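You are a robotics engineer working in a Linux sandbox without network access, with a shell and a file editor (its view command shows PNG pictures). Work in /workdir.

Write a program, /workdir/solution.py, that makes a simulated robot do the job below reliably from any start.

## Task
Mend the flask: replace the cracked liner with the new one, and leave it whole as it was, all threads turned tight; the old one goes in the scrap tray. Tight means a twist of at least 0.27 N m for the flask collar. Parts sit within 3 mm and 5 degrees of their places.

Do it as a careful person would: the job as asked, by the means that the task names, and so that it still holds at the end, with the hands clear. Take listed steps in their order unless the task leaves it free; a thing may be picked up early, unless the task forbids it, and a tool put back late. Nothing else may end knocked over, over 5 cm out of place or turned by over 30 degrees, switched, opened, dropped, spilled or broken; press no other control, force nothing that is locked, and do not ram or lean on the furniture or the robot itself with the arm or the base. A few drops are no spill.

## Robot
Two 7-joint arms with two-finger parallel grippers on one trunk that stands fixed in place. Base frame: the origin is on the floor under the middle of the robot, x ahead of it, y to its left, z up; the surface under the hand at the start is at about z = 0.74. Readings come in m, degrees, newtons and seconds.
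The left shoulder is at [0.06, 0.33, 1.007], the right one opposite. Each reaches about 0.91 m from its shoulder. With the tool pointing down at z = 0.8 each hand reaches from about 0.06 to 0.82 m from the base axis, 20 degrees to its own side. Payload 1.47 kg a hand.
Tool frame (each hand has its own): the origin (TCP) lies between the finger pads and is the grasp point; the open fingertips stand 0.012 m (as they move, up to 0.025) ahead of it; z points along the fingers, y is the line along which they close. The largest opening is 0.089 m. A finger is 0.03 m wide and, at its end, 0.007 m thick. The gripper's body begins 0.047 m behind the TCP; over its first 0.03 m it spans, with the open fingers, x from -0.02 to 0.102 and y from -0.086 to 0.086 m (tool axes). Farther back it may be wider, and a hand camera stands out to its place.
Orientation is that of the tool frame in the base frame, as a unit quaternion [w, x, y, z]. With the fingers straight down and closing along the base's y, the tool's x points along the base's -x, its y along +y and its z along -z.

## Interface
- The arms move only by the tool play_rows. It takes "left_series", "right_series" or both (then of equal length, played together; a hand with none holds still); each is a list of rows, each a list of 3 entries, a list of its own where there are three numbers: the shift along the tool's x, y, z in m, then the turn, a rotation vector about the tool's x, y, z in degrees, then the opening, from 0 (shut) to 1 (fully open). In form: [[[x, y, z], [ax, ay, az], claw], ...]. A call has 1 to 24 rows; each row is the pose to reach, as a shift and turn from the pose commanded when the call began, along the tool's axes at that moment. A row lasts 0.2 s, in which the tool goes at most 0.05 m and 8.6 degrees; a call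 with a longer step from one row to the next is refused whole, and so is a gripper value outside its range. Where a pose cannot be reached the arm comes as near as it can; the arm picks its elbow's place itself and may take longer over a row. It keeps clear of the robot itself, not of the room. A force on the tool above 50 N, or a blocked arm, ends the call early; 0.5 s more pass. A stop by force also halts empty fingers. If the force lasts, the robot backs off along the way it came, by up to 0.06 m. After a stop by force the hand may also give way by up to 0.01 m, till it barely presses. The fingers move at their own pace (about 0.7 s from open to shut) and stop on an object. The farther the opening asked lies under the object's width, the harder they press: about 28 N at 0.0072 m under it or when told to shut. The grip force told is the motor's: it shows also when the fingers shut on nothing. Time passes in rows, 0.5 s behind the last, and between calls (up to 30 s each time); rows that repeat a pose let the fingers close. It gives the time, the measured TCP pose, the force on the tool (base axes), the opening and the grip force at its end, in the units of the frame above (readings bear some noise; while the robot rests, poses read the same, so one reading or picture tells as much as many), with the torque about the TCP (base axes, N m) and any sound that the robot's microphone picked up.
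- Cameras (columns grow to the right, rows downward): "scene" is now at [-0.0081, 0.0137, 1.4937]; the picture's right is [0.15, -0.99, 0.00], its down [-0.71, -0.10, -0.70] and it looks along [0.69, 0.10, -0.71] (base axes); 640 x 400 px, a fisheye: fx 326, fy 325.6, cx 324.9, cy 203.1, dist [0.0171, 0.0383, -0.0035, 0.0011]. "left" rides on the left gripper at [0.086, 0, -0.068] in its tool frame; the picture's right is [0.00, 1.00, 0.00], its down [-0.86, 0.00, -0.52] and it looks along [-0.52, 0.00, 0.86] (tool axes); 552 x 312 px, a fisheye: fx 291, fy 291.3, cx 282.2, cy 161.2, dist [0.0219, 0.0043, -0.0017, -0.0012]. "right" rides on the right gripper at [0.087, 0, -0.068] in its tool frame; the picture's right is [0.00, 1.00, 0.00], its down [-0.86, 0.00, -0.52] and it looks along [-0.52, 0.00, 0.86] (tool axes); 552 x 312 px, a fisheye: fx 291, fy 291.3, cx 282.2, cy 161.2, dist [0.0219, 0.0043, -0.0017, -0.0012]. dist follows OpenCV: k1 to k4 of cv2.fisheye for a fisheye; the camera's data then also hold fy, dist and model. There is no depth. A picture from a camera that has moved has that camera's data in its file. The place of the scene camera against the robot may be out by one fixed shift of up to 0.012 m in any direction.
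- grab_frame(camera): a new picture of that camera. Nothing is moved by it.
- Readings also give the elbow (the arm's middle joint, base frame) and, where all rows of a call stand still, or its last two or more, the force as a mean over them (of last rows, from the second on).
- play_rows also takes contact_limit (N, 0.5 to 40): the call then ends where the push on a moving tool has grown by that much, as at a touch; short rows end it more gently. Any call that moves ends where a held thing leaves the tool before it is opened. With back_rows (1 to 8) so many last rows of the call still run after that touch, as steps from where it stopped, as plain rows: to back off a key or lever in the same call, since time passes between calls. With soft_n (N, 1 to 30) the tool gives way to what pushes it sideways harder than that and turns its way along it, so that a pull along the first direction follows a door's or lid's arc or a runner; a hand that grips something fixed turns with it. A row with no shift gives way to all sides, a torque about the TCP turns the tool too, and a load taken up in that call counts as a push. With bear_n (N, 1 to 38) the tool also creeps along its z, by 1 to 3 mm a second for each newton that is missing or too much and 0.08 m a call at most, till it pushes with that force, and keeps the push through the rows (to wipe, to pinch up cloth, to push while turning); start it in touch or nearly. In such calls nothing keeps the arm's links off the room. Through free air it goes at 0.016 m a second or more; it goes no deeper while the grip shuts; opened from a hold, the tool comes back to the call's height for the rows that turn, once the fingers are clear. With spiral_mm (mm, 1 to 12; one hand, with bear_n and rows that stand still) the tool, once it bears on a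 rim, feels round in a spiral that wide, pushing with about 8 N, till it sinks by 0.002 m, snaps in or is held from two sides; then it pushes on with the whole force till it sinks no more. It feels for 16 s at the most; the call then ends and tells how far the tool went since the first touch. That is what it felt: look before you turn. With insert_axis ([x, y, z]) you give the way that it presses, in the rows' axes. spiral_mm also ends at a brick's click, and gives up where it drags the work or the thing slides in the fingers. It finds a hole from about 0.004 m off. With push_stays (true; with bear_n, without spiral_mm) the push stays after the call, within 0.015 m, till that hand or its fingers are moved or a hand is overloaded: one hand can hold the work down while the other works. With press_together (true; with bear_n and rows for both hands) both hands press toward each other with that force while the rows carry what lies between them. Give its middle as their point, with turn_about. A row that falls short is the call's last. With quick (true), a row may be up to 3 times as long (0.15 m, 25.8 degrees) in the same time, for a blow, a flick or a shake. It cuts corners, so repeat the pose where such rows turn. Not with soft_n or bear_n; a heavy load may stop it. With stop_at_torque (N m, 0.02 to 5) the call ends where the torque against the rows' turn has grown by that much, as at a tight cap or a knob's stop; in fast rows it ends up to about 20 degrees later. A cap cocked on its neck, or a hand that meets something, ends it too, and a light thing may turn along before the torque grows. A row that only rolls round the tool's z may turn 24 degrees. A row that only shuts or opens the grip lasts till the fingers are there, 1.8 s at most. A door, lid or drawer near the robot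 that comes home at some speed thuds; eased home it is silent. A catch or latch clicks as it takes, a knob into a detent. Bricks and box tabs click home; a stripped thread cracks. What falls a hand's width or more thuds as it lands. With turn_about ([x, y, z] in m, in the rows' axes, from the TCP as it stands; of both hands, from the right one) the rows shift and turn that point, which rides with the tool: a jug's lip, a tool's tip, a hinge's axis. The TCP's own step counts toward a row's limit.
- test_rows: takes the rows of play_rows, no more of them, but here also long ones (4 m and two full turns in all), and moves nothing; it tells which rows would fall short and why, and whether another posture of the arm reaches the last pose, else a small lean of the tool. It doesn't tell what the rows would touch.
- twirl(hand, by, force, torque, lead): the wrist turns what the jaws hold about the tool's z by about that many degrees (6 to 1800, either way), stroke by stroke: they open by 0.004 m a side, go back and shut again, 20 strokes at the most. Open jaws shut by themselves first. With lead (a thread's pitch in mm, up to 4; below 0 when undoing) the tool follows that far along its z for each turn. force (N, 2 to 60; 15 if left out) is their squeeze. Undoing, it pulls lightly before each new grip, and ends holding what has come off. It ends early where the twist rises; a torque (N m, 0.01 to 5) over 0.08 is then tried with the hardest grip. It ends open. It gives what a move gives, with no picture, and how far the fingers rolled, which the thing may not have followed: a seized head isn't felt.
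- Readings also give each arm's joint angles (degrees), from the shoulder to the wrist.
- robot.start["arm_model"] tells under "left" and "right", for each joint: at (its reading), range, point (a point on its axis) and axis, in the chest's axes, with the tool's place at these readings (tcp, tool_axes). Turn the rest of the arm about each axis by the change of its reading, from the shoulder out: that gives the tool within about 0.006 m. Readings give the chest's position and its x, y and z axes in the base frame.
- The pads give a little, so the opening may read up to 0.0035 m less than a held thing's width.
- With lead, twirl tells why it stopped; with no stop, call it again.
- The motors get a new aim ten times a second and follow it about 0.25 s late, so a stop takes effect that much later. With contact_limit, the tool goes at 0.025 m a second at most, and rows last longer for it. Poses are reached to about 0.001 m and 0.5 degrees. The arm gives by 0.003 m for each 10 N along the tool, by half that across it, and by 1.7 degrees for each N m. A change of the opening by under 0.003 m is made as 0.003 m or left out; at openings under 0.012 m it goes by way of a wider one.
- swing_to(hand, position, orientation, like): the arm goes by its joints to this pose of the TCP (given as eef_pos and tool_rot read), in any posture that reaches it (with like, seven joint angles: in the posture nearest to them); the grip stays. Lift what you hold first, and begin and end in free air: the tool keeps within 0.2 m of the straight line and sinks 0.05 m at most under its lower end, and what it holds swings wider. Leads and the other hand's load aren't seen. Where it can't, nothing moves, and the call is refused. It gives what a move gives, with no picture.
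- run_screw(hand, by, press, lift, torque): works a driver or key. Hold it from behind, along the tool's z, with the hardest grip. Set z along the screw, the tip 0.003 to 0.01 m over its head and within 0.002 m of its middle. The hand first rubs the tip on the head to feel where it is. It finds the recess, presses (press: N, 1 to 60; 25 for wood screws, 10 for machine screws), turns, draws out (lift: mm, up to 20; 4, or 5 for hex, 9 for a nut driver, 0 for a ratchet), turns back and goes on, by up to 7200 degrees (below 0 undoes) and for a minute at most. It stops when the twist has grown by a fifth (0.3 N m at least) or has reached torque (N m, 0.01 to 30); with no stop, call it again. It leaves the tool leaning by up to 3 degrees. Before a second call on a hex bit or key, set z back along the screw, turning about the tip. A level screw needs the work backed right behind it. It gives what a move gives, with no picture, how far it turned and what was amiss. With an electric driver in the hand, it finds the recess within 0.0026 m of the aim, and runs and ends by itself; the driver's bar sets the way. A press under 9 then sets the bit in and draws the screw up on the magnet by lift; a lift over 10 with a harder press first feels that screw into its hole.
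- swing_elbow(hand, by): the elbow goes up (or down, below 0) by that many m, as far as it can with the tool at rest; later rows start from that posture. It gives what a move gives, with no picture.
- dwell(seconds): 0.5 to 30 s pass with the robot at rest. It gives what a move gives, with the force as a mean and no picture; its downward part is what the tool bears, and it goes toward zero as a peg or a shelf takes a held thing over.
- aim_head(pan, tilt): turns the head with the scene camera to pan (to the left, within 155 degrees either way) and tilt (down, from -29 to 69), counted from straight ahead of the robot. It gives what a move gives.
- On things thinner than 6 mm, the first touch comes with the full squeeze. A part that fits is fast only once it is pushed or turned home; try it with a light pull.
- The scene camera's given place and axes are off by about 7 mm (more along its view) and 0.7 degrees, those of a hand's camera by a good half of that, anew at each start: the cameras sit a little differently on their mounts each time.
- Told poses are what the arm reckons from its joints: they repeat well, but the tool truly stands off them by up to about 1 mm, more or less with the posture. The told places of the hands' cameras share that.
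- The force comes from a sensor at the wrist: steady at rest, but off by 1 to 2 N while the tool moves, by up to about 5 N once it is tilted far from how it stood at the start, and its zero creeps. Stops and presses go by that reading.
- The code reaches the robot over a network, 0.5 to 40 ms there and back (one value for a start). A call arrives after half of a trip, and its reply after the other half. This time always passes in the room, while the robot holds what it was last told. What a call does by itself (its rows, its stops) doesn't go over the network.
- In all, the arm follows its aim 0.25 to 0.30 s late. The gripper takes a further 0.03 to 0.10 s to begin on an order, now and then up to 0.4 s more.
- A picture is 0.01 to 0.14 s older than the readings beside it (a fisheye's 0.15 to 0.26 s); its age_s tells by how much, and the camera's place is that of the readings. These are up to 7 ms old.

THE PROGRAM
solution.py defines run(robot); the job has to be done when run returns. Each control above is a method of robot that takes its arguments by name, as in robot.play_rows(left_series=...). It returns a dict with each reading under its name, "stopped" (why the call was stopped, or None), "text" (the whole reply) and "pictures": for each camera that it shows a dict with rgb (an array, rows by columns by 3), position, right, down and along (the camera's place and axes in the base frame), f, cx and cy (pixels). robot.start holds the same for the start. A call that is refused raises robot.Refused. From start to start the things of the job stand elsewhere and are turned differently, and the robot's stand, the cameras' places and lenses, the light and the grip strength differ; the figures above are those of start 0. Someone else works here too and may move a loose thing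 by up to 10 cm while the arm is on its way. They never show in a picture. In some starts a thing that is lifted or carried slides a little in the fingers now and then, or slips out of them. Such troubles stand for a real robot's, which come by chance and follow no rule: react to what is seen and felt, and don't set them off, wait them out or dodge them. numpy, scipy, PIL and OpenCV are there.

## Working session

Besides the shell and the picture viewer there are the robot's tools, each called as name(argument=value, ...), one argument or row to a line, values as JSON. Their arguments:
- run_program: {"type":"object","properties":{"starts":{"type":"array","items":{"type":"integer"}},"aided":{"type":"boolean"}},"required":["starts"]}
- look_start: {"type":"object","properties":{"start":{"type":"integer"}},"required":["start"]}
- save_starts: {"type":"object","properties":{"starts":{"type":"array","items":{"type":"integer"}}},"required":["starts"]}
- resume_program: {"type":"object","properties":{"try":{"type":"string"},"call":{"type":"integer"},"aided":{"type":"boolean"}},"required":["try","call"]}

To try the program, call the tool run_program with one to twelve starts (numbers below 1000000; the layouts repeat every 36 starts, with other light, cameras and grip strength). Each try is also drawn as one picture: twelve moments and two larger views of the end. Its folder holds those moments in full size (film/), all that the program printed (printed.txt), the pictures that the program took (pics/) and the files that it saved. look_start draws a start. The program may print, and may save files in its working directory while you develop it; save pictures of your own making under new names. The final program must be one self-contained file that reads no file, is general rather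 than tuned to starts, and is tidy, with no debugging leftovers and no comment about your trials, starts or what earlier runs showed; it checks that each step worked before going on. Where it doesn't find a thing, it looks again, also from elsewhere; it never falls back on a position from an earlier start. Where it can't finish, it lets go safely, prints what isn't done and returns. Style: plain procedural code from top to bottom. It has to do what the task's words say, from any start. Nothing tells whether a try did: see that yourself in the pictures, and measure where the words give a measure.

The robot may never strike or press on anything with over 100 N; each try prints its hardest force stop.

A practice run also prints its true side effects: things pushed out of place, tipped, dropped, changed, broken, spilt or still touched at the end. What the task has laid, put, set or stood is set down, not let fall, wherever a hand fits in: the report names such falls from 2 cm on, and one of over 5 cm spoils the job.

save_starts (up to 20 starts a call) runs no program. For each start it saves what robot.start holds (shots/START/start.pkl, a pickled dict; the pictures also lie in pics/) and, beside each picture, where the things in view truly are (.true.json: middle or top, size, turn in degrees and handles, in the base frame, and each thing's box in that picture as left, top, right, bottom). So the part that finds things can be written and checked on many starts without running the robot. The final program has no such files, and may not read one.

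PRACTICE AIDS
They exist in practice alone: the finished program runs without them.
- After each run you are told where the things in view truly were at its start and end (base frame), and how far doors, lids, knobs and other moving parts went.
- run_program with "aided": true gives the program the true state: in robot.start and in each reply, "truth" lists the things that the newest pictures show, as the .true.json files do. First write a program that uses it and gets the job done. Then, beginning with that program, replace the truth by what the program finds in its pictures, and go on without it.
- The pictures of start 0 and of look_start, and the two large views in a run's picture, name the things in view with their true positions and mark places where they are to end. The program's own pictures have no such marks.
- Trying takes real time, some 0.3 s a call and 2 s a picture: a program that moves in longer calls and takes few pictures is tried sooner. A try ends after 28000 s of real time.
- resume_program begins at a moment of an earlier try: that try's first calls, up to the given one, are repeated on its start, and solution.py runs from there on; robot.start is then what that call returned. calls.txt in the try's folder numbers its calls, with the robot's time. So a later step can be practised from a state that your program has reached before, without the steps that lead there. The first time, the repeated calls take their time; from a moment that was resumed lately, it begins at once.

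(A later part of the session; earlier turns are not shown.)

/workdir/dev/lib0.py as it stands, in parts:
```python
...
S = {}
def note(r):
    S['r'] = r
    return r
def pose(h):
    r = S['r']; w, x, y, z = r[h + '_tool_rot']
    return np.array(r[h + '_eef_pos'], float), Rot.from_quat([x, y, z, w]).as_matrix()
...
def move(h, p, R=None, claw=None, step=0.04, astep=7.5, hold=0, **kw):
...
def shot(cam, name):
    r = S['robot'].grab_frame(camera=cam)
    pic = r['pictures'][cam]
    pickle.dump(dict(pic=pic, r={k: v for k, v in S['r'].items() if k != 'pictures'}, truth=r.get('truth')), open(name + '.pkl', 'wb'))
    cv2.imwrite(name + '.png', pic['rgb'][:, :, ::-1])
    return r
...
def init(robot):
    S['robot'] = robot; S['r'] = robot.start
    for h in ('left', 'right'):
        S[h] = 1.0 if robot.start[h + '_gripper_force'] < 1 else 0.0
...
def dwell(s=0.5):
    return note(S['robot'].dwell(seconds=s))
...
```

```bash
cd /workdir; cat dev/hooks.py dev/shim.py; cat dev/off.py; ls runs 2>/dev/null | tail -50; ls
```

```text
for _n in ('survey', 'set_up_flask', 'calibrate_left', 'take_off', 'put_on', 'put_flask_back', 'scrap_old_liner', 'stand', 'carry_flask'): _before(_n)
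def _h_search(r, views, names, middle, radius):
    key = names[-1]
    if key == 'liner': key = min(('old liner', 'new liner'), key=lambda k: 9 if _true(k) is None else apart(_true(k), r[0]))
    _log('   search v%d' % _D.n, names[-1], len(views), radius, np.round(r[0], 4), 'score %.2f' % r[1], _err(key, r[0]))
_wrap('search', _h_search)
_wrap('mounting_error', lambda r, *a: _log('   mount', np.round(r[0][:3] * 1000, 1), np.round(r[0][3:], 2), r[1], _err('cup', r[1])))
def _h_held(r):
    h = now.held['left']; f = lambda t: '%.2f %s' % (t[0], np.round(t[1] * [1000, 1000, 1000, 1], 1))
    _log('   held v%d' % _D.n, h.thing, 'kept', f(h.tried[0]), 'slid', f(h.tried[1]), 'SLID' * int(h.score != h.tried[0][0]), _err(h.thing, *r))
_wrap('see_held', _h_held)
_wrap('see_top', lambda r, n: _log('   see_top v%d' % _D.n, n, 'shift', np.round((r - now.flask) * 1000, 1), _err('new liner' if n == ['liner'] else n[0], r)))
_wrap('handle_bearing', lambda r, *a: _log('   handle', r, 'true', (_D.truth.get('flask shell', {}).get('yaw', -181) + 180)))
_wrap('find_tray', lambda r, *a: _log('   tray', r))
_wrap('close_on', lambda r, *a: _log('   close_on', r, width('left'), now.reading['left_gripper_force'], np.round(now.reading['left_joint angles']), now.reading['left_force']))
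_wrap('close_on_shell', lambda r, d: _log('   shell', width('right'), round(now.side), np.round(now.reading['right_joint angles'])))
_wrap('put_on', lambda r, t: _log('   placed', t, _err(t, now.flask), 'R', now.reading['right_eef_pos'], now.reading['right_force']))
_wrap('swing', lambda r, h, *a: _log('   swing', r, h, np.round(now.reading[h + '_joint angles'])) if not r else None)
_wrap('load', lambda r: _log('   load', r))
_wrap('lower_in', lambda r, t: _log('   lower_in', r, np.round((held_origin() - now.flask) * 1000, 1)))
_wrap('press_top', lambda r, t: _log('   press_top %.1f' % (r * 1000), now.reading['left_force']))
for _n in ('unscrew', 'screw_tight', 'stand'): _wrap(_n, lambda r, *a: _log('   q', np.round(now.reading['left_joint angles'])))


# ================= DEV SHIM (not part of the final program)
import pickle as _pk, inspect as _ins, traceback as _tb
np.set_printoptions(precision=4, suppress=True, linewidth=200)
_D = SimpleNamespace(n=0, truth={}, log=[], calls=0)
_TN = {'shell': 'flask shell', 'collar': 'flask collar', 'cup': 'flask cup', 'stopper': 'stopper', 'seal': 'neck seal', 'old liner': 'cracked liner', 'new liner': 'new liner'}
def _log(*a):
    _D.log.append('%5.0f #%d ' % (now.reading['t'] if hasattr(now, 'reading') else 0, _D.calls) + ' '.join(str(x) for x in a))
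def _true(key):
    t = _D.truth.get(_TN[key])
    if t is None or 'centre' not in t: return None
    pr = np.array(PARTS[key.split()[-1]]['profile']); c = np.array(t['centre'], float)
    if key == 'shell': c = c + 0.022 * heading(t['yaw'])
    return at_height(c, (t['centre'][2] + sum(t['foot_top_z'])) / 3 - (pr[0, 1] + pr[-1, 1]) / 2000)
def _err(key, p, axis=UP):
    t = _true(key); pr = np.array(PARTS[key.split()[-1]]['profile']); mid = (pr[0, 1] + pr[-1, 1]) / 2000
    return 'no truth' if t is None else 'err %s tilt %s' % (np.round((p + mid * (axis - UP) - t) * 1000, 1), _D.truth[_TN[key]].get('tilt'))
class _Robot:
    def __init__(s, r): s.r = r; s.start = r.start; s.Refused = r.Refused
    def __getattr__(s, k):
        f = getattr(s.r, k)
        def g(**kw):
            who = [x.function for x in _ins.stack(0)[1:6] if not x.function.startswith('_') and x.function != 'w']
            try: r = f(**kw)
            except s.r.Refused as e:
                _log('REFUSED', k, who, str(e)[:200], kw.get('position')); raise
            _D.calls += 1
            if k == 'grab_frame':
                _D.truth = {}
                for t in r.get('truth') or []: _D.truth.setdefault(t['name'], {}).update(t)
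                _D.n += 1; pic = r['pictures'][kw['camera']]
                st = {a: getattr(now, a, None) for a in ('flask', 'stack', 'places', 'side', 'handle', 'mount')}
                st['held'] = vars(now.held['left']) if now.held['left'] else None
                if SAVE: _pk.dump(dict(pic=pic, r={a: v for a, v in now.reading.items() if a not in ('pictures', 'truth')}, truth=r.get('truth'), cam=kw['camera'], who=who, state=st), open('v%03d.pkl' % _D.n, 'wb'))
            else:
                x = [l for l in r['text'].split('\n') if not l.startswith(('t:', 'left', 'right', 'chest', 'head pan', 'truth'))]
                x = [l.replace('the force on the tool changed by as much as was asked', 'TOUCH').replace('; the call ended there', '').replace("; the commanded pose now lies on the row's line, as far along as the tool got", '')[:260] for l in x if l]
                if x: _log('  ', k, who[:3], x, 'L', r['left_eef_pos'], 'w', r['left_gripper_width'], 'R', r['right_eef_pos'])
            return r
        return g
def _wrap(name, after):
    f = globals()[name]
    def w(*a, **k):
        r = f(*a, **k)
        after(r, *a, **k)
        return r
    globals()[name] = w
def _before(name):
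    f = globals()[name]
    def w(*a, **k):
        _log('==', name, *[np.round(x, 3) if isinstance(x, np.ndarray) else x for x in a]); return f(*a, **k)
    globals()[name] = w
exec(_HOOKS)
_run = run
def run(robot):
    try: _run(_Robot(robot))
    except Exception: _log(_tb.format_exc()); print(_tb.format_exc()[-600:])
    open('log.txt', 'w').write('\n'.join(_D.log) + '\n')
# offline harness
import pickle, glob, sys
for f in ('a_head', 'b_parts', 'c_vision', 'd_find'): exec(open('/workdir/src/%s.py' % f).read())
np.set_printoptions(precision=4, suppress=True, linewidth=200)
TN = {'shell': 'flask shell', 'collar': 'flask collar', 'cup': 'flask cup', 'stopper': 'stopper', 'seal': 'neck seal', 'old': 'cracked liner', 'new': 'new liner'}
def toolpose(r, h):
    w, x, y, z = r[h + '_tool_rot']
    return np.array(r[h + '_eef_pos'], float), Rotation.from_quat([x, y, z, w]).as_matrix()
def loadv(f, cam=None):
    d = pickle.load(open(f, 'rb')); pic = d['pic']; r = d['r']
    if cam is None:
        cam = d.get('cam') or ('scene' if pic['rgb'].shape[0] == 400 else min(('left', 'right'), key=lambda h: np.linalg.norm(np.array(r[h + '_eef_pos']) - pic['position'] + toolpose(r, h)[1] @ [0.086, 0, -0.068])))
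    v = develop(pic) if cam == 'scene' else develop(pic, toolpose(r, cam), r[cam + '_gripper_width'])
    v.cam = cam; v.raw = pic['rgb']; v.truth = {}; v.file = f; v.r = r; v.extra = d
    for t in d.get('truth') or []: v.truth.setdefault(t['name'], {}).update(t)
    return v
def true_origin(v, key):
    t = v.truth.get(TN[key])
    if t is None or 'centre' not in t: return None
    name = 'liner' if key in ('old', 'new') else key
    pr = np.array(PARTS[name]['profile'])
    c = np.array(t['centre'], float)
    if key == 'shell': c = c + 0.022 * heading(t['yaw'])
    zc = (t['centre'][2] + t['foot_top_z'][0] + t['foot_top_z'][1]) / 3
    return at_height(c, zc - (pr[0, 1] + pr[-1, 1]) / 2000)
def draw(v, shapes, sc=3, crop=True, pad=25):
    im = cv2.resize(v.raw[:, :, ::-1], None, fx=sc, fy=sc, interpolation=cv2.INTER_CUBIC)
    al = []
    for s in shapes:
        uv = pixels(v, s[0]); ok = in_sight(v, s[0]); al.append(uv[ok])
        for (a, b), o in zip(uv, ok):
            cv2.circle(im, (int((a + 0.5) * sc), int((b + 0.5) * sc)), 1, (0, 255, 0) if o else (255, 0, 255), -1)
    if crop and len(np.concatenate(al)):
        al = np.concatenate(al); lo = np.maximum(al.min(0) - pad, 0) * sc; hi = (al.max(0) + pad) * sc
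        im = im[int(lo[1]):int(hi[1]), int(lo[0]):int(hi[0])]
    return im
def sheet(ims, out='/workdir/tmp/m.png', width=1900):
    rows, row, w = [], [], 0
    for i in ims:
        if w + i.shape[1] > width and row: rows.append(row); row, w = [], 0
        row.append(i); w += i.shape[1]
    rows.append(row)
    H = sum(max(i.shape[0] for i in r) for r in rows); W = np.zeros((H, max(sum(i.shape[1] for i in r) for r in rows), 3), np.uint8); y = 0
    for r in rows:
        x = 0
        for i in r: W[y:y + i.shape[0], x:x + i.shape[1]] = i; x += i.shape[1]
        y += max(i.shape[0] for i in r)
    cv2.imwrite(out, W)
def label(im, s):
    im = np.ascontiguousarray(im); cv2.putText(im, s, (3, 13), 0, 0.45, (0, 255, 255), 1); return im
002_start1
005_start0
006_start9
007_start0
008_start0
009_start0
010_start0
011_start0
012_start0
013_start0
013_start15
013_start4
013_start51
014_start37
014_start38
014_start39
014_start41
014_start42
014_start43
014_start44
014_start45
014_start46
014_start47
014_start48
014_start49
015_start0
016_start0
017_start0
018_start0
019_start1
020_start1
021_start1
022_start1
023_start1
024_start2
024_start3
024_start4
024_start6
025_start2
026_start2
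027_start2
028_start2
029_start2
029_start3
029_start4
029_start6
030_start2
031_start2
032_start2
033_start2
build.sh
dev
pics
runs
shots
solution.py
src
start0
tmp
```

```bash
cd /workdir; cat dev/e23.py; cat dev/e22.py | head -80; cat runs/033_start2/printed.txt | cut -c1-220 | head -90
```

```text
def fz():
    r = note(S['robot'].dwell(seconds=0.5)); return r['left_mean force'][2]
def tr(name=None):
    note(S['robot'].dwell(seconds=0.5))
    g = shot('left', name) if name else S['robot'].grab_frame(camera='left')
    t = {x['name']: x for x in g['truth'] if 'foot_top_z' in x}
    S['L'] = t.get('cracked liner', S.get('L'))
    return t.get('neck seal', {})
def sh(s): return '%s y%s t%s %s' % (s.get('centre'), s.get('yaw'), s.get('tilt'), s.get('foot_top_z'))
W = lambda: '%.1f/%.1f' % (S['r']['left_gripper_width'] * 1000, S['r']['left_gripper_force'])
def gr(*ws): note(S['robot'].play_rows(left_series=[[[0, 0, 0], [0, 0, 0], w / 0.0889] for w in ws])); S['left'] = ws[-1] / 0.0889
def pinch(ask):
    out = []
    for _ in range(10):
        gr(0.050, ask, ask); f = S['r']['left_gripper_force']; out.append('%.1f>' % (ask * 1000) + W())
        if 0.8 <= f <= 1.7 and S['r']['left_gripper_width'] > 0.0425: break
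        ask += -0.0004 if f < 0.8 and S['r']['left_gripper_width'] > 0.0425 else 0.0003
    print('  pinch', ' '.join(out)); return ask
def run(robot):
    init(robot)
    p, R = pose('left'); p = np.array([0.437, 0.080, 0.921]); Z = np.array([0, 0, 1.0])
    T = lambda v: R @ Rot.from_rotvec(v, degrees=True).as_matrix()
    move('left', p, R, claw=0.055 / 0.0889)
    gr(0); f0 = fz(); print('firm', W()); w0 = S['r']['left_gripper_width']
    q = p + [0, 0, 0.004]; move('left', q, R, step=0.002)
    for v in ([3, 0, 0], [-3, 0, 0], [0, 3, 0], [0, 0, 20]):
        if fz() > f0 - 1: break
        move('left', q + 0.02 * (R - T(v))[:, 2], T(v)); move('left', q, R)
    move('left', p + Z * 0.001, R); gr(0.05); move('left', p, R)
    ask = pinch(w0 - 0.0005); f0 = fz(); move('left', p + Z * 0.005, R, step=0.002); df = fz() - f0; print('load', df)
    if df < -1: return
    move('left', p + Z * 0.045, R, step=0.004); s = tr('off'); print('off', W(), sh(s))
    if s['foot_top_z'][0] < 0.93: return
    P = np.array([0.57, 0.05, 0])
    move('left', P + Z * 0.966, R, step=0.03); move('left', P + Z * 0.785, R, step=0.03); s = tr(); print('carried', W(), sh(s))
    move('left', P + Z * 0.765, R, step=0.003, contact_limit=2); gr(0.056)
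    for a in (0.0003, -0.0004, -0.001, -0.002, -0.004):
        s = tr(); c = np.array(s['centre']) * [1, 1, 0]
        if np.linalg.norm((c - P)[:2]) > 0.04 or s['tilt'] > 10: return
        move('left', c + Z * 0.7655, R); gr(ask + a, ask + a); out = [W()]
        move('left', c + Z * 0.775, R); out.append(W())
        rows = [[[x, 0, 0], [0, 0, 0], S['left']] for x in (0.02, -0.02, 0.02, -0.02, 0.02, -0.02, 0, 0)]
        note(robot.play_rows(left_series=rows)); out.append(W()); note(robot.dwell(seconds=2)); out.append(W())
        print('table %.1f' % ((ask + a) * 1000), out, sh(tr())); move('left', pose('left')[0] * [1, 1, 0] + Z * 0.7665, R, step=0.003, contact_limit=2); gr(0.06)
    s = tr(); c = np.array(s['centre']) * [1, 1, 0]
    if np.linalg.norm((c - P)[:2]) > 0.04 or s['tilt'] > 10: return
    move('left', c + Z * 0.7655, R); pinch(ask)
    move('left', c + Z * 0.965, R, step=0.03); move('left', p + Z * 0.044, R, step=0.03)
    for k, (ex, ey) in enumerate(((0, 0), (0.001, 0), (0, 0.001), (-0.002, 0), (0, -0.002), (0.003, 0))):
        s = tr('h%d' % k); print('above', W(), sh(s), S['L']['centre'])
        if s['foot_top_z'][0] < 0.927: return
        g = pose('left')[0]; d = np.array(S['L']['centre']) - s['centre']; d[2] = 0.9285 - s['foot_top_z'][0]; g = g + d + ex * R[:, 0] + ey * R[:, 1]
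        move('left', g, R, step=0.004); move('left', g - Z * 0.012, R, step=0.0015, contact_limit=3); s = tr('d%d' % k); print('  down', ex, ey, W(), S['r']['left_mean force'], sh(s))
        move('left', g + Z * 0.008, R, step=0.003)
def fz():
    r = note(S['robot'].dwell(seconds=0.5)); return r['left_mean force'][2]
def tr():
    note(S['robot'].dwell(seconds=0.5))
    t = {x['name']: x for x in S['robot'].grab_frame(camera='left')['truth'] if 'foot_top_z' in x}
    return t.get('neck seal', {})
def sh(s): return '%s y%s t%s %s' % (s.get('centre'), s.get('yaw'), s.get('tilt'), s.get('foot_top_z'))
W = lambda: '%.1f/%.1f' % (S['r']['left_gripper_width'] * 1000, S['r']['left_gripper_force'])
def gr(w): note(S['robot'].play_rows(left_series=[[[0, 0, 0], [0, 0, 0], w / 0.0889]])); S['left'] = w / 0.0889
def run(robot):
    init(robot)
    p, R = pose('left'); p = np.array([0.437, 0.080, 0.920]); Z = np.array([0, 0, 1.0])
    R = R @ Rot.from_rotvec([0, 0, -8.5], degrees=True).as_matrix()
    T = lambda v: R @ Rot.from_rotvec(v, degrees=True).as_matrix()
    move('left', p, R, claw=0.055 / 0.0889)
    gr(0); f0 = fz(); print('firm', W())
    q = p + [0, 0, 0.004]; move('left', q, R, step=0.002)
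    for v in ([3, 0, 0], [-3, 0, 0], [0, 3, 0], [0, 0, 20]):
        if fz() > f0 - 1: break
        move('left', q + 0.02 * (R - T(v))[:, 2], T(v)); move('left', q, R)
    move('left', p + Z * 0.001, R)
    for ask in (0.0422, 0.0418, 0.0414, 0.041, 0.040, 0.0425, 0.039):
        gr(0.05); move('left', p, R); gr(ask); f0 = fz(); out = [W()]
        for dz in (0.006, 0.020, 0.026, 0.032, 0.038):
            move('left', p + Z * dz, R, step=0.002); out.append(W() + ('(%.1f)' % (fz() - f0) if dz < 0.01 else ''))
        s = tr(); print(ask, ' '.join(out), sh(s))
        if s['foot_top_z'][0] > 0.927:
            move('left', p + Z * 0.001, R, step=0.002, contact_limit=3); a = W(); gr(0.05); s = tr(); print('   back', S['r']['left_eef_pos'][2], a, sh(s))
        if s['foot_top_z'][1] > 0.914 or s['foot_top_z'][1] < 0.9: break
firm 44.5/28.1
  pinch 44.0>44.5/0.6 43.6>44.5/2.5 43.9>44.5/0.3 43.5>44.5/2.1 43.8>44.5/0.7 43.4>44.5/2.9 43.7>44.5/0.2 43.3>44.5/2.3 43.6>44.5/2.2 43.9>44.5/0.8
load -0.03
off 44.5/0.1 [0.436, 0.08, 0.942] y-53.0 t0 [0.936, 0.948]
carried 44.5/0.7 [0.569, 0.05, 0.76] y-52.0 t0 [0.754, 0.766]
table 44.2 ['44.2/0.1', '44.2/0.1', '44.2/0.0', '44.2/0.1'] [0.568, 0.05, 0.746] y-56.0 t0 [0.74, 0.752]
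STOP stopped in row 3 (left hand): the force on the tool changed by as much as was asked; the commanded pose now lies on the row's line, as far along as the tool got
table 43.5 ['43.5/1.6', '43.5/0.9', '43.5/0.9', '43.5/1.1'] [0.568, 0.05, 0.755] y-57.0 t0 [0.749, 0.761]
table 42.9 ['43.2/0.9', '43.2/1.4', '43.2/1.7', '43.2/1.1'] [0.569, 0.05, 0.752] y-57.0 t0 [0.746, 0.758]
table 41.9 ['42.2/0.9', '42.2/1.1', '42.2/1.3', '41.9/0.1'] [0.57, 0.051, 0.746] y-60.0 t0 [0.74, 0.752]
STOP stopped in row 2 (left hand): the force on the tool changed by as much as was asked; the commanded pose now lies on the row's line, as far along as the tool got
table 39.9 ['40.6/2.5', '40.6/2.2', '40.0/0.1', '40.0/0.0'] [0.562, 0.043, 0.746] y-57.0 t0 [0.74, 0.752]
STOP stopped in row 2 (left hand): the force on the tool changed by as much as was asked; the commanded pose now lies on the row's line, as far along as the tool got
  pinch 43.9>44.2/0.0 43.5>44.2/0.0 43.1>43.5/1.3
above 43.5/1.5 [0.436, 0.08, 0.945] y-58.0 t0 [0.939, 0.951] [0.436, 0.079, 0.837]
  down 0 0 43.5/0.5 [0.22, -0.74, -0.09] [0.437, 0.079, 0.923] y-58.0 t0 [0.917, 0.929]
above 43.5/0.7 [0.437, 0.079, 0.942] y-57.0 t0 [0.936, 0.948] [0.436, 0.079, 0.837]
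  down 0.001 0 43.2/1.4 [0.17, -0.4, -0.53] [0.436, 0.078, 0.918] y-58.0 t1 [0.911, 0.924]
above 43.2/0.9 [0.436, 0.078, 0.938] y-58.0 t2 [0.932, 0.945] [0.436, 0.079, 0.837]
  down 0 0.001 42.9/0.1 [0.17, -0.68, -0.07] [0.437, 0.08, 0.904] y-55.0 t3 [0.896, 0.911]
above 42.9/0.1 [0.437, 0.08, 0.904] y-55.0 t3 [0.896, 0.911] [0.436, 0.079, 0.837]
```

```bash
cd /workdir; cat runs/029_start3/log.txt | cut -c1-250; cat tmp/ov.py tmp/sv.py; nproc; free -g
```

```text
    0 #0 == survey
   18 #17    search v5 cup 1 0.45 [0.5628 0.0304 0.74  ] score 0.77 err [-18.2   4.4   0. ] tilt 0
   18 #17    tray (array([ 0.56 , -0.192,  0.768]), -6, np.float64(0.6855520693713957))
   18 #17    search v5 liner 4 0.28 [0.5812 0.0511 0.741 ] score 0.69 err [-105.8 -325.9    0.5] tilt 0
   18 #17    search v5 cup 1 0.03 [0.5628 0.0304 0.74  ] score 0.77 err [-18.2   4.4   0. ] tilt 0
   18 #17    search v5 cup 1 0.03 [0.5826 0.0269 0.74  ] score 0.66 err [1.6 0.9 0. ] tilt 0
   18 #17    search v5 cup 1 0.03 [0.583  0.0265 0.74  ] score 0.85 err [2.  0.5 0. ] tilt 0
   18 #17    handle 27 true 29.0
   30 #18 == set_up_flask
   40 #22    search v6 cup 1 0.02 [0.5778 0.0222 0.74  ] score 0.82 err [-3.2 -3.8  0. ] tilt 0
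   43 #25    search v7 cup 1 0.02 [0.5811 0.0224 0.74  ] score 0.81 err [ 0.1 -3.6  0. ] tilt 0
   47 #28    search v8 cup 1 0.02 [0.5776 0.0224 0.74  ] score 0.81 err [-3.4 -3.6  0. ] tilt 0
   47 #28    mount [-0.2 -4.7  6.2] [-0.47 -0.36  0.07] [0.5819 0.0274 0.74  ] err [ 0.9  1.4 -0. ] tilt 0
   51 #32    search v9 cup 1 0.02 [0.5825 0.0276 0.74  ] score 0.76 err [ 1.5  1.6 -0. ] tilt 0
   57 #35    shell 0.079 216 [ 152.  -61. -123.  126.  166.   56.  136.]
   57 #35 == carry_flask [0.396 0.096 0.74 ] 231.73601121411934
   60 #38    play_rows ['move', 'carry_flask', 'set_up_flask'] ['stopped in row 11 (right hand): TOUCH'] L [0.3999, 0.5201, 1.13] w 0.0889 R [0.3921, 0.0908, 0.8205]
   65 #41    search v10 cup 1 0.02 [0.3955 0.0963 0.74  ] score 0.14 err [0.5 1.3 0. ] tilt 0
   65 #41 Traceback (most recent call last):
  File "solution.py", line 1164, in run
    try: _run(_Robot(robot))
         ~~~~^^^^^^^^^^^^^^^
  File "solution.py", line 1069, in run
    set_up_flask()
    ~~~~~~~~~~~~^^
  File "solution.py", line 1159, in w
    _log('==', name, *[np.round(x, 3) if isinstance(x, np.ndarray) else x for x in a]); return f(*a, **k)
                                                                                               ~^^^^^^^^^
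  File "solution.py", line 762, in set_up_flask
    carry_flask(spot, outward(spot, 'right') + 180)
    ~~~~~~~~~~~^^^^^^^^^^^^^^^^^^^^^^^^^^^^^^^^^^^^
  File "solution.py", line 1159, in w
    _log('==', name, *[np.round(x, 3) if isinstance(x, np.ndarray) else x for x in a]); return f(*a, **k)
                                                                                               ~^^^^^^^^^
  File "solution.py", line 754, in carry_flask
    now.flask = spot_flask('right')[1]
                ~~~~~~~~~~^^^^^^^^^
  File "solution.py", line 699, in spot_flask
    origin, score = search([view], WHOLE, now.flask, radius)
                    ~~~~~~^^^^^^^^^^^^^^^^^^^^^^^^^^^^^^^^^^
  File "solution.py", line 1152, in w
    r = f(*a, **k)
  File "solution.py", line 337, in search
    scores = best_views([match(v, outline(names, middle + tile, UP, v.eye), cell, 1.5) for v in views])
                         ~~~~~^^^^^^^^^^^^^^^^^^^^^^^^^^^^^^^^^^^^^^^^^^^^^^^^^^^^^^^^
  File "solution.py", line 250, in match
    grain = sample(blurred_grain(view, blur), pixels(view, moved))
  File "solution.py", line 149, in sample
    values = cv2.remap(image, flat.reshape(-1, 512, 2), None, cv2.INTER_LINEAR)
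cv2.error: OpenCV(4.12.0) /io/opencv/modules/imgproc/src/imgwarp.cpp:1703: error: (-215:Assertion failed) !_map1.empty() in function 'remap'


# ov.py run n... : overlay fitted outlines on saved views
exec(open('/workdir/dev/off.py').read())
ims = []
for spec in sys.argv[2:]:
    run, n = spec.split(':')
    v = loadv(glob.glob('/workdir/runs/%s*' % run)[0] + '/v%03d.pkl' % int(n)); st = v.extra['state']
    raw = v.raw; v = remounted(v, st['mount'][v.cam]); p, R = v.tool
    if st['held'] and v.cam == 'left':
        h = st['held']; names = [THINGS[h['thing']][0]]; o = p + R @ h['origin']; ax = R @ h['axis']
        t = true_origin(v, h['thing'].split()[0])
        if t is not None: o = t
    else:
        names = st['stack'] or WHOLE; o = true_origin(v, 'shell'); ax = UP
        if o is None: o = st['flask']
    x = fit(lambda d: [(v, names, o + d, ax, ())], [0.002] * 3, (4, 3, 2))
    sh = outline(names, o + x, ax, v.eye)
    ims.append(label(draw(v, [sh], int(sys.argv[1]), pad=8), '%s %s %.2f' % (spec, np.round(x * 1000, 1), match(v, sh)[0])))
sheet(ims)
# sv.py run n... : show saved views
exec(open('/workdir/dev/off.py').read())
d = glob.glob('/workdir/runs/%s*' % sys.argv[1])[0]; sc = float(sys.argv[2])
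sheet([label(cv2.resize(pickle.load(open('%s/v%03d.pkl' % (d, int(n)), 'rb'))['pic']['rgb'][:, :, ::-1], None, fx=sc, fy=sc, interpolation=cv2.INTER_CUBIC), n) for n in sys.argv[3:]])
2
               total        used        free      shared  buff/cache   available
Mem:               3           0           3           0           0           3
Swap:              0           0           0
```

```bash
cd /workdir; cat dev/lib0.py; cat tmp/mont.py; ls runs/033_start2 runs/033_start2/pics | head -40
```

```text
import numpy as np, cv2, pickle, os
from scipy.spatial.transform import Rotation as Rot
np.set_printoptions(precision=4, suppress=True, linewidth=200)
S = {}
def note(r):
    S['r'] = r
    return r
def pose(h):
    r = S['r']; w, x, y, z = r[h + '_tool_rot']
    return np.array(r[h + '_eef_pos'], float), Rot.from_quat([x, y, z, w]).as_matrix()
def frame(z, x):
    z = np.array(z, float); z /= np.linalg.norm(z)
    x = np.array(x, float); x = x - z * (x @ z); x /= np.linalg.norm(x)
    return np.column_stack([x, np.cross(z, x), z])
def down(az):
    a = np.radians(az)
    return frame([0, 0, -1], [np.cos(a), np.sin(a), 0])
def quat(R):
    x, y, z, w = Rot.from_matrix(R).as_quat()
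    return [float(w), float(x), float(y), float(z)]
def rows_to(h, p, R, claw, step=0.04, astep=7.5, n=None, hold=0):
    p0, R0 = pose(h)
    d = R0.T @ (np.array(p) - p0); rv = Rot.from_matrix(R0.T @ R).as_rotvec(degrees=True)
    if n is None: n = int(max(1, np.ceil(np.linalg.norm(d) / step), np.ceil(np.linalg.norm(rv) / astep)))
    rows = [[(d * k / n).tolist(), (rv * k / n).tolist(), claw] for k in range(1, n + 1)]
    return rows + [rows[-1]] * hold
def move(h, p, R=None, claw=None, step=0.04, astep=7.5, hold=0, **kw):
    if R is None: R = pose(h)[1]
    if claw is None: claw = S[h]
    S[h] = claw
    while True:
        rows = rows_to(h, p, R, claw, step, astep, hold=hold)
        r = note(S['robot'].play_rows(**{h + '_series': rows[:24]}, **kw))
        if r['stopped']: print('STOP', r['stopped'])
        if len(rows) <= 24 or r['stopped']: break
    return r
def swing(h, p, R, **kw):
    return note(S['robot'].swing_to(hand=h, position=[float(v) for v in p], orientation=quat(R), **kw))
def shot(cam, name):
    r = S['robot'].grab_frame(camera=cam)
    pic = r['pictures'][cam]
    pickle.dump(dict(pic=pic, r={k: v for k, v in S['r'].items() if k != 'pictures'}, truth=r.get('truth')), open(name + '.pkl', 'wb'))
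    cv2.imwrite(name + '.png', pic['rgb'][:, :, ::-1])
    return r
def truth(r):
    t = r.get('truth')
    if isinstance(t, dict): t = t.get('things', t)
    return t
def init(robot):
    S['robot'] = robot; S['r'] = robot.start
    for h in ('left', 'right'):
        S[h] = 1.0 if robot.start[h + '_gripper_force'] < 1 else 0.0
CAM = np.array([0.086, 0, -0.068]); ALONG = np.array([-0.516, 0, 0.857])
def view(target, dist, az, el):
    """tool pose with the camera looking at target from azimuth az, elevation el; camera below the tool when el is small"""
    a, e = np.radians(az), np.radians(el)
    u = np.array([np.cos(a) * np.cos(e), np.sin(a) * np.cos(e), np.sin(e)])
    along = -u
    return along, np.array(target) + dist * u
def cam_pose(target, dist, az, el, flip=False):
    along, c = view(target, dist, az, el)
    a = np.radians(az)
    side = np.array([np.sin(a), -np.cos(a), 0.0]) * (-1 if flip else 1)
    dn = np.cross(along, side)
    B = np.column_stack([side, dn, along])
    T = np.column_stack([[0, 1, 0], np.cross(ALONG, [0, 1, 0]), ALONG])
    R = Rot.from_matrix(B @ T.T).as_matrix()
    return c - R @ CAM, R
def show(h, tag=''):
    r = S['r']
    print(tag, 't', r['t'], h, r[h + '_eef_pos'], r[h + '_tool_rot'], 'F', r[h + '_force'], 'T', r[h + '_wrist_torque'], 'w', r[h + '_gripper_width'], r[h + '_gripper_force'], 'q', r[h + '_joint angles'], 'stop', r['stopped'])
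def side(az, tilt=0.0):
    """hand coming from azimuth az, camera on top"""
    a, t = np.radians(az), np.radians(tilt)
    return frame([-np.cos(a) * np.cos(t), -np.sin(a) * np.cos(t), -np.sin(t)], [0, 0, 1])
def grip(h, claw, n=1):
    S[h] = claw
    return note(S['robot'].play_rows(**{h + '_series': [[[0, 0, 0], [0, 0, 0], claw]] * n}))
def dwell(s=0.5):
    return note(S['robot'].dwell(seconds=s))
def tr(r=None):
    r = r or S['r']
    for t in r.get('truth') or []:
        if any(k in t['name'] for k in ('flask', 'liner', 'ring', 'seal', 'stopper', 'gasket')) and 'leaflet' not in t['name']:
            print('   ', t['name'], t.get('centre'), t.get('size'), t.get('yaw'), t.get('tilt'), t.get('foot_top_z'), {k: v for k, v in t.items() if k not in ('name', 'centre', 'size', 'yaw', 'tilt', 'foot_top_z')})
def extra(r=None):
    r = r or S['r']
    keys = ('t:', 'left_', 'right_', 'chest', 'head pan')
    print('   TEXT', [l for l in r['text'].split('\n') if not l.startswith(keys)])
def fshow(tag=''):
    r = S['r']
    print(tag, 't', r['t'], 'L', r['left_eef_pos'], 'F', r['left_force'], 'T', r['left_wrist_torque'], 'w', r['left_gripper_width'], r['left_gripper_force'], 'q7', r['left_joint angles'][6], '| R F', r['right_force'], 'T', r['right_wrist_torque'])
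    x = [l for l in r['text'].split('\n') if not l.startswith(('t:', 'left', 'right', 'chest', 'head pan'))]
    if x: print('      ', x)
def only(r, *names):
    for t in r.get('truth') or []:
        if any(k in t['name'] for k in names):
            print('   ', t['name'], t.get('centre'), t.get('size'), t.get('yaw'), t.get('tilt'), t.get('foot_top_z'))
AIM = {}
def go(h, p, R=None, claw=None, step=0.04, astep=7.5, hold=0, **kw):
    p0, R0 = AIM[h]; p = np.array(p, float)
    if R is None: R = R0
    if claw is None: claw = S[h]
    S[h] = claw
    rv = Rot.from_matrix(R0.T @ R).as_rotvec(degrees=True); d = R0.T @ (p - p0)
    n = int(max(1, np.ceil(np.linalg.norm(d) / step - 1e-6), np.ceil(np.linalg.norm(rv) / astep)))
    m = min(n, 24 - hold)
    rows = [[(d * k / n).tolist(), (rv * k / n).tolist(), claw] for k in range(1, m + 1)]
    r = note(S['robot'].play_rows(**{h + '_series': rows + [rows[-1]] * hold}, **kw))
    if r['stopped']:
        f = (pose(h)[0] - p0) @ (p - p0) / max((p - p0) @ (p - p0), 1e-12)
    else: f = m / n
    AIM[h] = (p0 + f * (p - p0), R0 @ Rot.from_rotvec(rv * f, degrees=True).as_matrix())
    if m < n and not r['stopped']: return go(h, p, R, claw, step, astep, hold, **kw)
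    return r
def sw(h, p, R, like):
    swing(h, p, R, like=like); AIM[h] = (np.array(p, float), R)
def err(h):
    p, R = pose(h)
    return np.round((p - AIM[h][0]) * 1000, 1), np.round(Rot.from_matrix(R @ AIM[h][1].T).as_rotvec(degrees=True), 2)
def fs(tag=''):
    r = S['r']
    x = [l[:90] for l in r['text'].split('\n') if not l.startswith(('t:', 'left', 'right', 'chest', 'head pan'))]
    print(tag, 'L', r['left_eef_pos'], 'F', r['left_force'], 'Tz', r['left_wrist_torque'][2], 'w', r['left_gripper_width'], r['left_gripper_force'], '| R', r['right_eef_pos'][2], r['right_force'][2], x or '')
import sys,cv2,numpy as np
# usage: mont.py out cols scale files...
out,cols,sc=sys.argv[1],int(sys.argv[2]),float(sys.argv[3])
ims=[]
for f in sys.argv[4:]:
    im=cv2.imread(f)
    if im is None: print('missing',f); continue
    im=cv2.resize(im,None,fx=sc,fy=sc,interpolation=cv2.INTER_CUBIC if sc>1 else cv2.INTER_AREA)
    cv2.putText(im,'/'.join(f.split('/')[-2:])[-36:],(4,14),0,0.45,(0,255,255),1)
    ims.append(im)
h=max(i.shape[0] for i in ims); w=max(i.shape[1] for i in ims)
W=np.zeros((h*((len(ims)+cols-1)//cols),w*cols,3),np.uint8)
for k,i in enumerate(ims): W[k//cols*h:k//cols*h+i.shape[0],k%cols*w:k%cols*w+i.shape[1]]=i
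cv2.imwrite(out,W)
runs/033_start2:
calls.txt
d0.pkl
d0.png
d1.pkl
d1.png
d2.pkl
d2.png
film
film.png
h0.pkl
h0.png
h1.pkl
h1.png
h2.pkl
h2.png
h3.pkl
h3.png
off.pkl
off.png
pics
printed.txt
solution.py

runs/033_start2/pics:
189_left.json
189_left.png
193_left.json
193_left.png
197_left.json
197_left.png
205_left.json
205_left.png
209_left.json
209_left.png
216_left.json
216_left.png
221_left.json
221_left.png
228_left.json
```

```bash
cd /workdir; python3 tmp/mont.py tmp/m.png 2 1.6 runs/033_start2/h0.png runs/033_start2/d0.png runs/033_start2/h2.png runs/033_start2/d2.png
cat > dev/e24.py <<'EOF'
def fz():
    r = note(S['robot'].dwell(seconds=0.5)); return r['left_mean force'][2]
def tr(name=None):
    note(S['robot'].dwell(seconds=0.5))
    g = shot('left', name) if name else S['robot'].grab_frame(camera='left')
    t = {x['name']: x for x in g['truth'] if 'foot_top_z' in x}
    S['L'] = t.get('cracked liner', S.get('L'))
    return t.get('neck seal', {})
def sh(s): return '%s y%s t%s %s' % (s.get('centre'), s.get('yaw'), s.get('tilt'), s.get('foot_top_z'))
W = lambda: '%.1f/%.1f' % (S['r']['left_gripper_width'] * 1000, S['r']['left_gripper_force'])
def gr(*ws): note(S['robot'].play_rows(left_series=[[[0, 0, 0], [0, 0, 0], w / 0.0889] for w in ws])); S['left'] = ws[-1] / 0.0889
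def gf():
    f = [S['r']['left_gripper_force']]
    for _ in range(3): fz(); f.append(S['r']['left_gripper_force'])
    return f
def pinch(ask):
    out = []
    for _ in range(8):
        gr(0.050, ask, ask); fs_ = gf(); f = np.mean(fs_); out.append('%.1f>' % (ask * 1000) + W() + str(fs_))
        if 0.6 <= f <= 1.7 and S['r']['left_gripper_width'] > 0.0425: break
        ask += -0.0003 if f < 0.6 and S['r']['left_gripper_width'] > 0.0425 else 0.0002
    print('  pinch', ' '.join(out)); return ask
def run(robot):
    init(robot)
    p, R = pose('left'); p = np.array([0.437, 0.080, 0.921]); Z = np.array([0, 0, 1.0])
    T = lambda v: R @ Rot.from_rotvec(v, degrees=True).as_matrix()
    out = []
    for a in (0, -6, -12, -18, -24, -30):
        move('left', p, T([0, 0, a]), claw=0.052 / 0.0889); gr(0); out.append((S['r']['left_gripper_width'], a)); gr(0.052)
    print(out); R = T([0, 0, min(out)[1]])
    move('left', p, R, claw=0.055 / 0.0889)
    gr(0); f0 = fz(); print('firm', W()); w0 = S['r']['left_gripper_width']
    q = p + [0, 0, 0.004]; move('left', q, R, step=0.002)
    for v in ([3, 0, 0], [-3, 0, 0], [0, 3, 0], [0, 0, 20]):
        if fz() > f0 - 1: break
        move('left', q + 0.02 * (R - T(v))[:, 2], T(v)); move('left', q, R)
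    move('left', p + Z * 0.001, R); gr(0.05); move('left', p, R)
    ask = pinch(w0 - 0.0005); f0 = fz(); move('left', p + Z * 0.005, R, step=0.002); df = fz() - f0; print('load', df)
    if df < -1: return
    move('left', p + Z * 0.045, R, step=0.004); s = tr('off'); print('off', W(), sh(s))
    if s['foot_top_z'][0] < 0.93: return
    P = np.array([0.57, 0.05, 0])
    move('left', P + Z * 0.966, R, step=0.03); move('left', P + Z * 0.785, R, step=0.03); s = tr(); print('carried', W(), sh(s))
    move('left', P + Z * 0.765, R, step=0.003, contact_limit=2); gr(0.056)
    s = tr(); c = np.array(s['centre']) * [1, 1, 0]; print('parked', sh(s))
    if np.linalg.norm((c - P)[:2]) > 0.04 or s['tilt'] > 10: return
    move('left', c + Z * 0.80, R)
    for w in (0.0, 0.014, 0.023, 0.037):
        move('left', c + [0, 0.07, 0.775], R, claw=w / 0.0889); gr(w); move('left', c + [0, 0.07, 0.755], R, step=0.001, contact_limit=2); print('table touch', W(), S['r']['left_eef_pos'][2], S['r']['left_force'][2])
    move('left', c + [0, 0.07, 0.80], R, claw=0.023 / 0.0889)
    g = c + 0.015 * R[:, 1]
    move('left', g + Z * 0.80, R); tr('w0')
    move('left', g + Z * 0.780, R, step=0.004); move('left', g + Z * 0.7725, R, step=0.001, contact_limit=2); s = tr('w1'); print('in', S['r']['left_eef_pos'], W(), sh(s))
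    gr(0); s = tr('w2'); print('shut', W(), S['r']['left_mean force'], sh(s))
    move('left', g + Z * 0.79, R, step=0.004); s = tr('w3'); print('lift', W(), sh(s))
    rows = [[[x, 0, 0], [0, 0, 0], S['left']] for x in (0.02, -0.02, 0.02, -0.02, 0.02, -0.02, 0, 0)]
    note(robot.play_rows(left_series=rows)); note(robot.dwell(seconds=5)); s = tr('w4'); print('shaken', W(), sh(s), 'in hand', (np.array(s['centre']) - pose('left')[0]) @ R)
    if s['foot_top_z'][0] < 0.745: return
    move('left', g + Z * 0.972, R, step=0.03); move('left', p + 0.015 * R[:, 1] + Z * 0.051, R, step=0.03)
    for k, (ex, ey) in enumerate(((0, 0), (0.001, 0), (0, 0.001), (-0.002, 0), (0, -0.002), (0.003, 0), (0, 0))):
        s = tr('h%d' % k); print('above', W(), sh(s), S['L']['centre'])
        if s['foot_top_z'][0] < 0.927: return
        g = pose('left')[0]; d = np.array(S['L']['centre']) - s['centre']; d[2] = 0.9285 - s['foot_top_z'][0]; g = g + d + ex * R[:, 0] + ey * R[:, 1]
        move('left', g, R, step=0.004); move('left', g - Z * 0.014, R, step=0.001, contact_limit=2); s = tr('d%d' % k); print('  down', ex, ey, W(), S['r']['left_eef_pos'][2], S['r']['left_mean force'], sh(s))
        if k < 6: move('left', g + Z * 0.008, R, step=0.003)
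    gr(0.021); s = tr('rel'); print('released', sh(s), S['r']['text'][-150:])
EOF
sed -i "s/print('STOP', r\['stopped'\])/print('STOP', r['stopped'][:60])/" dev/lib0.py; cat dev/lib0.py dev/e24.py > solution.py
```

```text
(no output)
```

View /workdir/tmp/m.png

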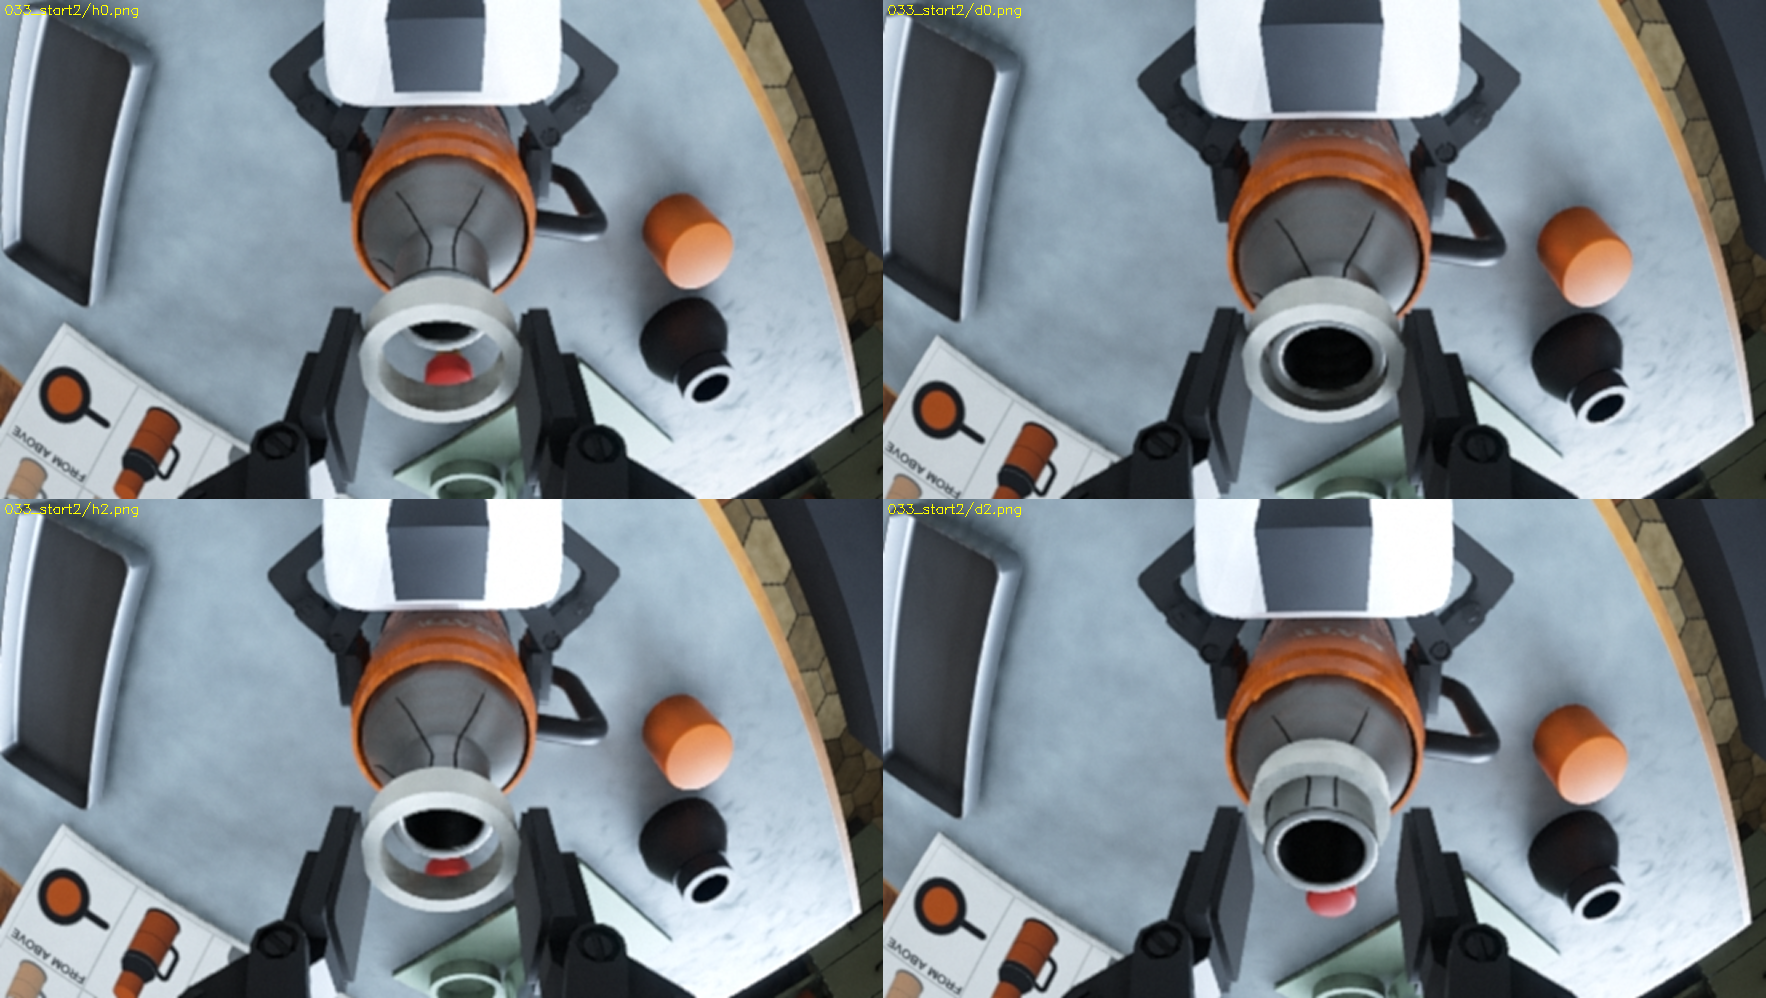

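resume_program(
  try="024_start2",
  call=130,
  aided=true,
)

```text
start 2: the program ran to its end; ended at 370 s after 63 calls; force stops 0; side effects: wj shell is still touched; picture: runs/034_start2/film.png
truly, at the start (base frame, m): flask shell middle [0.654, 0.138, 0.808], turned -61.0 degrees; new liner middle [0.608, 0.406, 0.838], turned 52.0 degrees; flask cup middle [0.664, 0.118, 0.939], turned -61.0 degrees; flask collar middle [0.664, 0.118, 0.898], turned -61.0 degrees; scrap tray top [0.667, -0.138, 0.744], turned -75.0 degrees; soap bar middle [0.44, -0.26, 0.751], turned -97.0 degrees
truly, at the end (base frame, m): flask shell middle [0.423, 0.097, 0.808], turned -52.0 degrees; new liner middle [0.608, 0.406, 0.838], turned 52.0 degrees; neck seal middle [0.437, 0.08, 0.904], turned -53.0 degrees; stopper middle [0.565, 0.221, 0.759], turned 29.0 degrees; flask cup middle [0.347, 0.247, 0.763], turned 175.0 degrees; flask collar middle [0.395, 0.352, 0.776], turned 179.0 degrees; cracked liner middle [0.436, 0.08, 0.837], turned -52.0 degrees; scrap tray top [0.667, -0.138, 0.744], turned -75.0 degrees; scrap tray middle [0.667, -0.138, 0.755], turned -75.0 degrees; soap bar middle [0.44, -0.26, 0.751], turned -97.0 degrees; flask board middle [0.606, 0.41, 0.754], turned -88.0 degrees
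[(0.0445, 0), (0.0432, -6), (0.0435, -12), (0.0445, -18), (0.0448, -24), (0.0448, -30)]
firm 43.2/27.5
  pinch 42.7>43.5/2.7[2.6, 2.6, 2.5, 2.7] 42.9>43.5/0.7[0.5, 0.6, 0.2, 0.7] 42.6>43.5/2.0[2.2, 2.3, 2.4, 2.0] 42.8>43.5/2.6[2.8, 2.2, 1.9, 2.6] 43.0>43.5/0.4[0.4, 0.3, 1.1, 0.4] 42.7>43.5/2.1[2.5, 1.4, 2.2, 2.1] 42.9>43.5/0.5[0.5, 0.5, 1.0, 0.5]
load 0.03
off 43.2/0.0 [0.437, 0.08, 0.904] y-53.0 t2 [0.897, 0.911]
```

```bash
cd /workdir; python3 - <<'EOF'
s = open('dev/e24.py').read()
s = s.replace("for a in (0, -6, -12, -18, -24, -30):", "for a in (-8.5,):")
s = s.replace("if 0.6 <= f <= 1.7 and", "if 1.0 <= f <= 2.8 and").replace("if f < 0.6 and", "if f < 1.0 and").replace(" + str(fs_))", " + '(%.1f)' % f)")
s = s.replace("""    move('left', c + Z * 0.80, R)
    for w in""", """    for ask in (0.0426, 0.0423, 0.0420, 0.0417, 0.0413, 0.040, 0.036):
        move('left', c + Z * 0.7655, R); gr(ask, ask); out = [W()]
        move('left', c + Z * 0.7775, R)
        for k in range(3):
            s = tr(); out.append('%s z%.1f' % (W(), np.mean([s['centre'][2], *s['foot_top_z']]) * 1000 - 758)); note(robot.dwell(seconds=3))
        print('table %.1f' % (ask * 1000), out, sh(s)); move('left', c + Z * 0.7675, R, step=0.003, contact_limit=2); gr(0.06)
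        s = tr(); c = np.array(s['centre']) * [1, 1, 0]
        if np.linalg.norm((c - P)[:2]) > 0.05 or s['tilt'] > 10: return
    move('left', c + Z * 0.80, R)
    for w in""")
open('dev/e25.py', 'w').write(s)
EOF
cat dev/lib0.py dev/e25.py > solution.py
```

```text
(no output)
```

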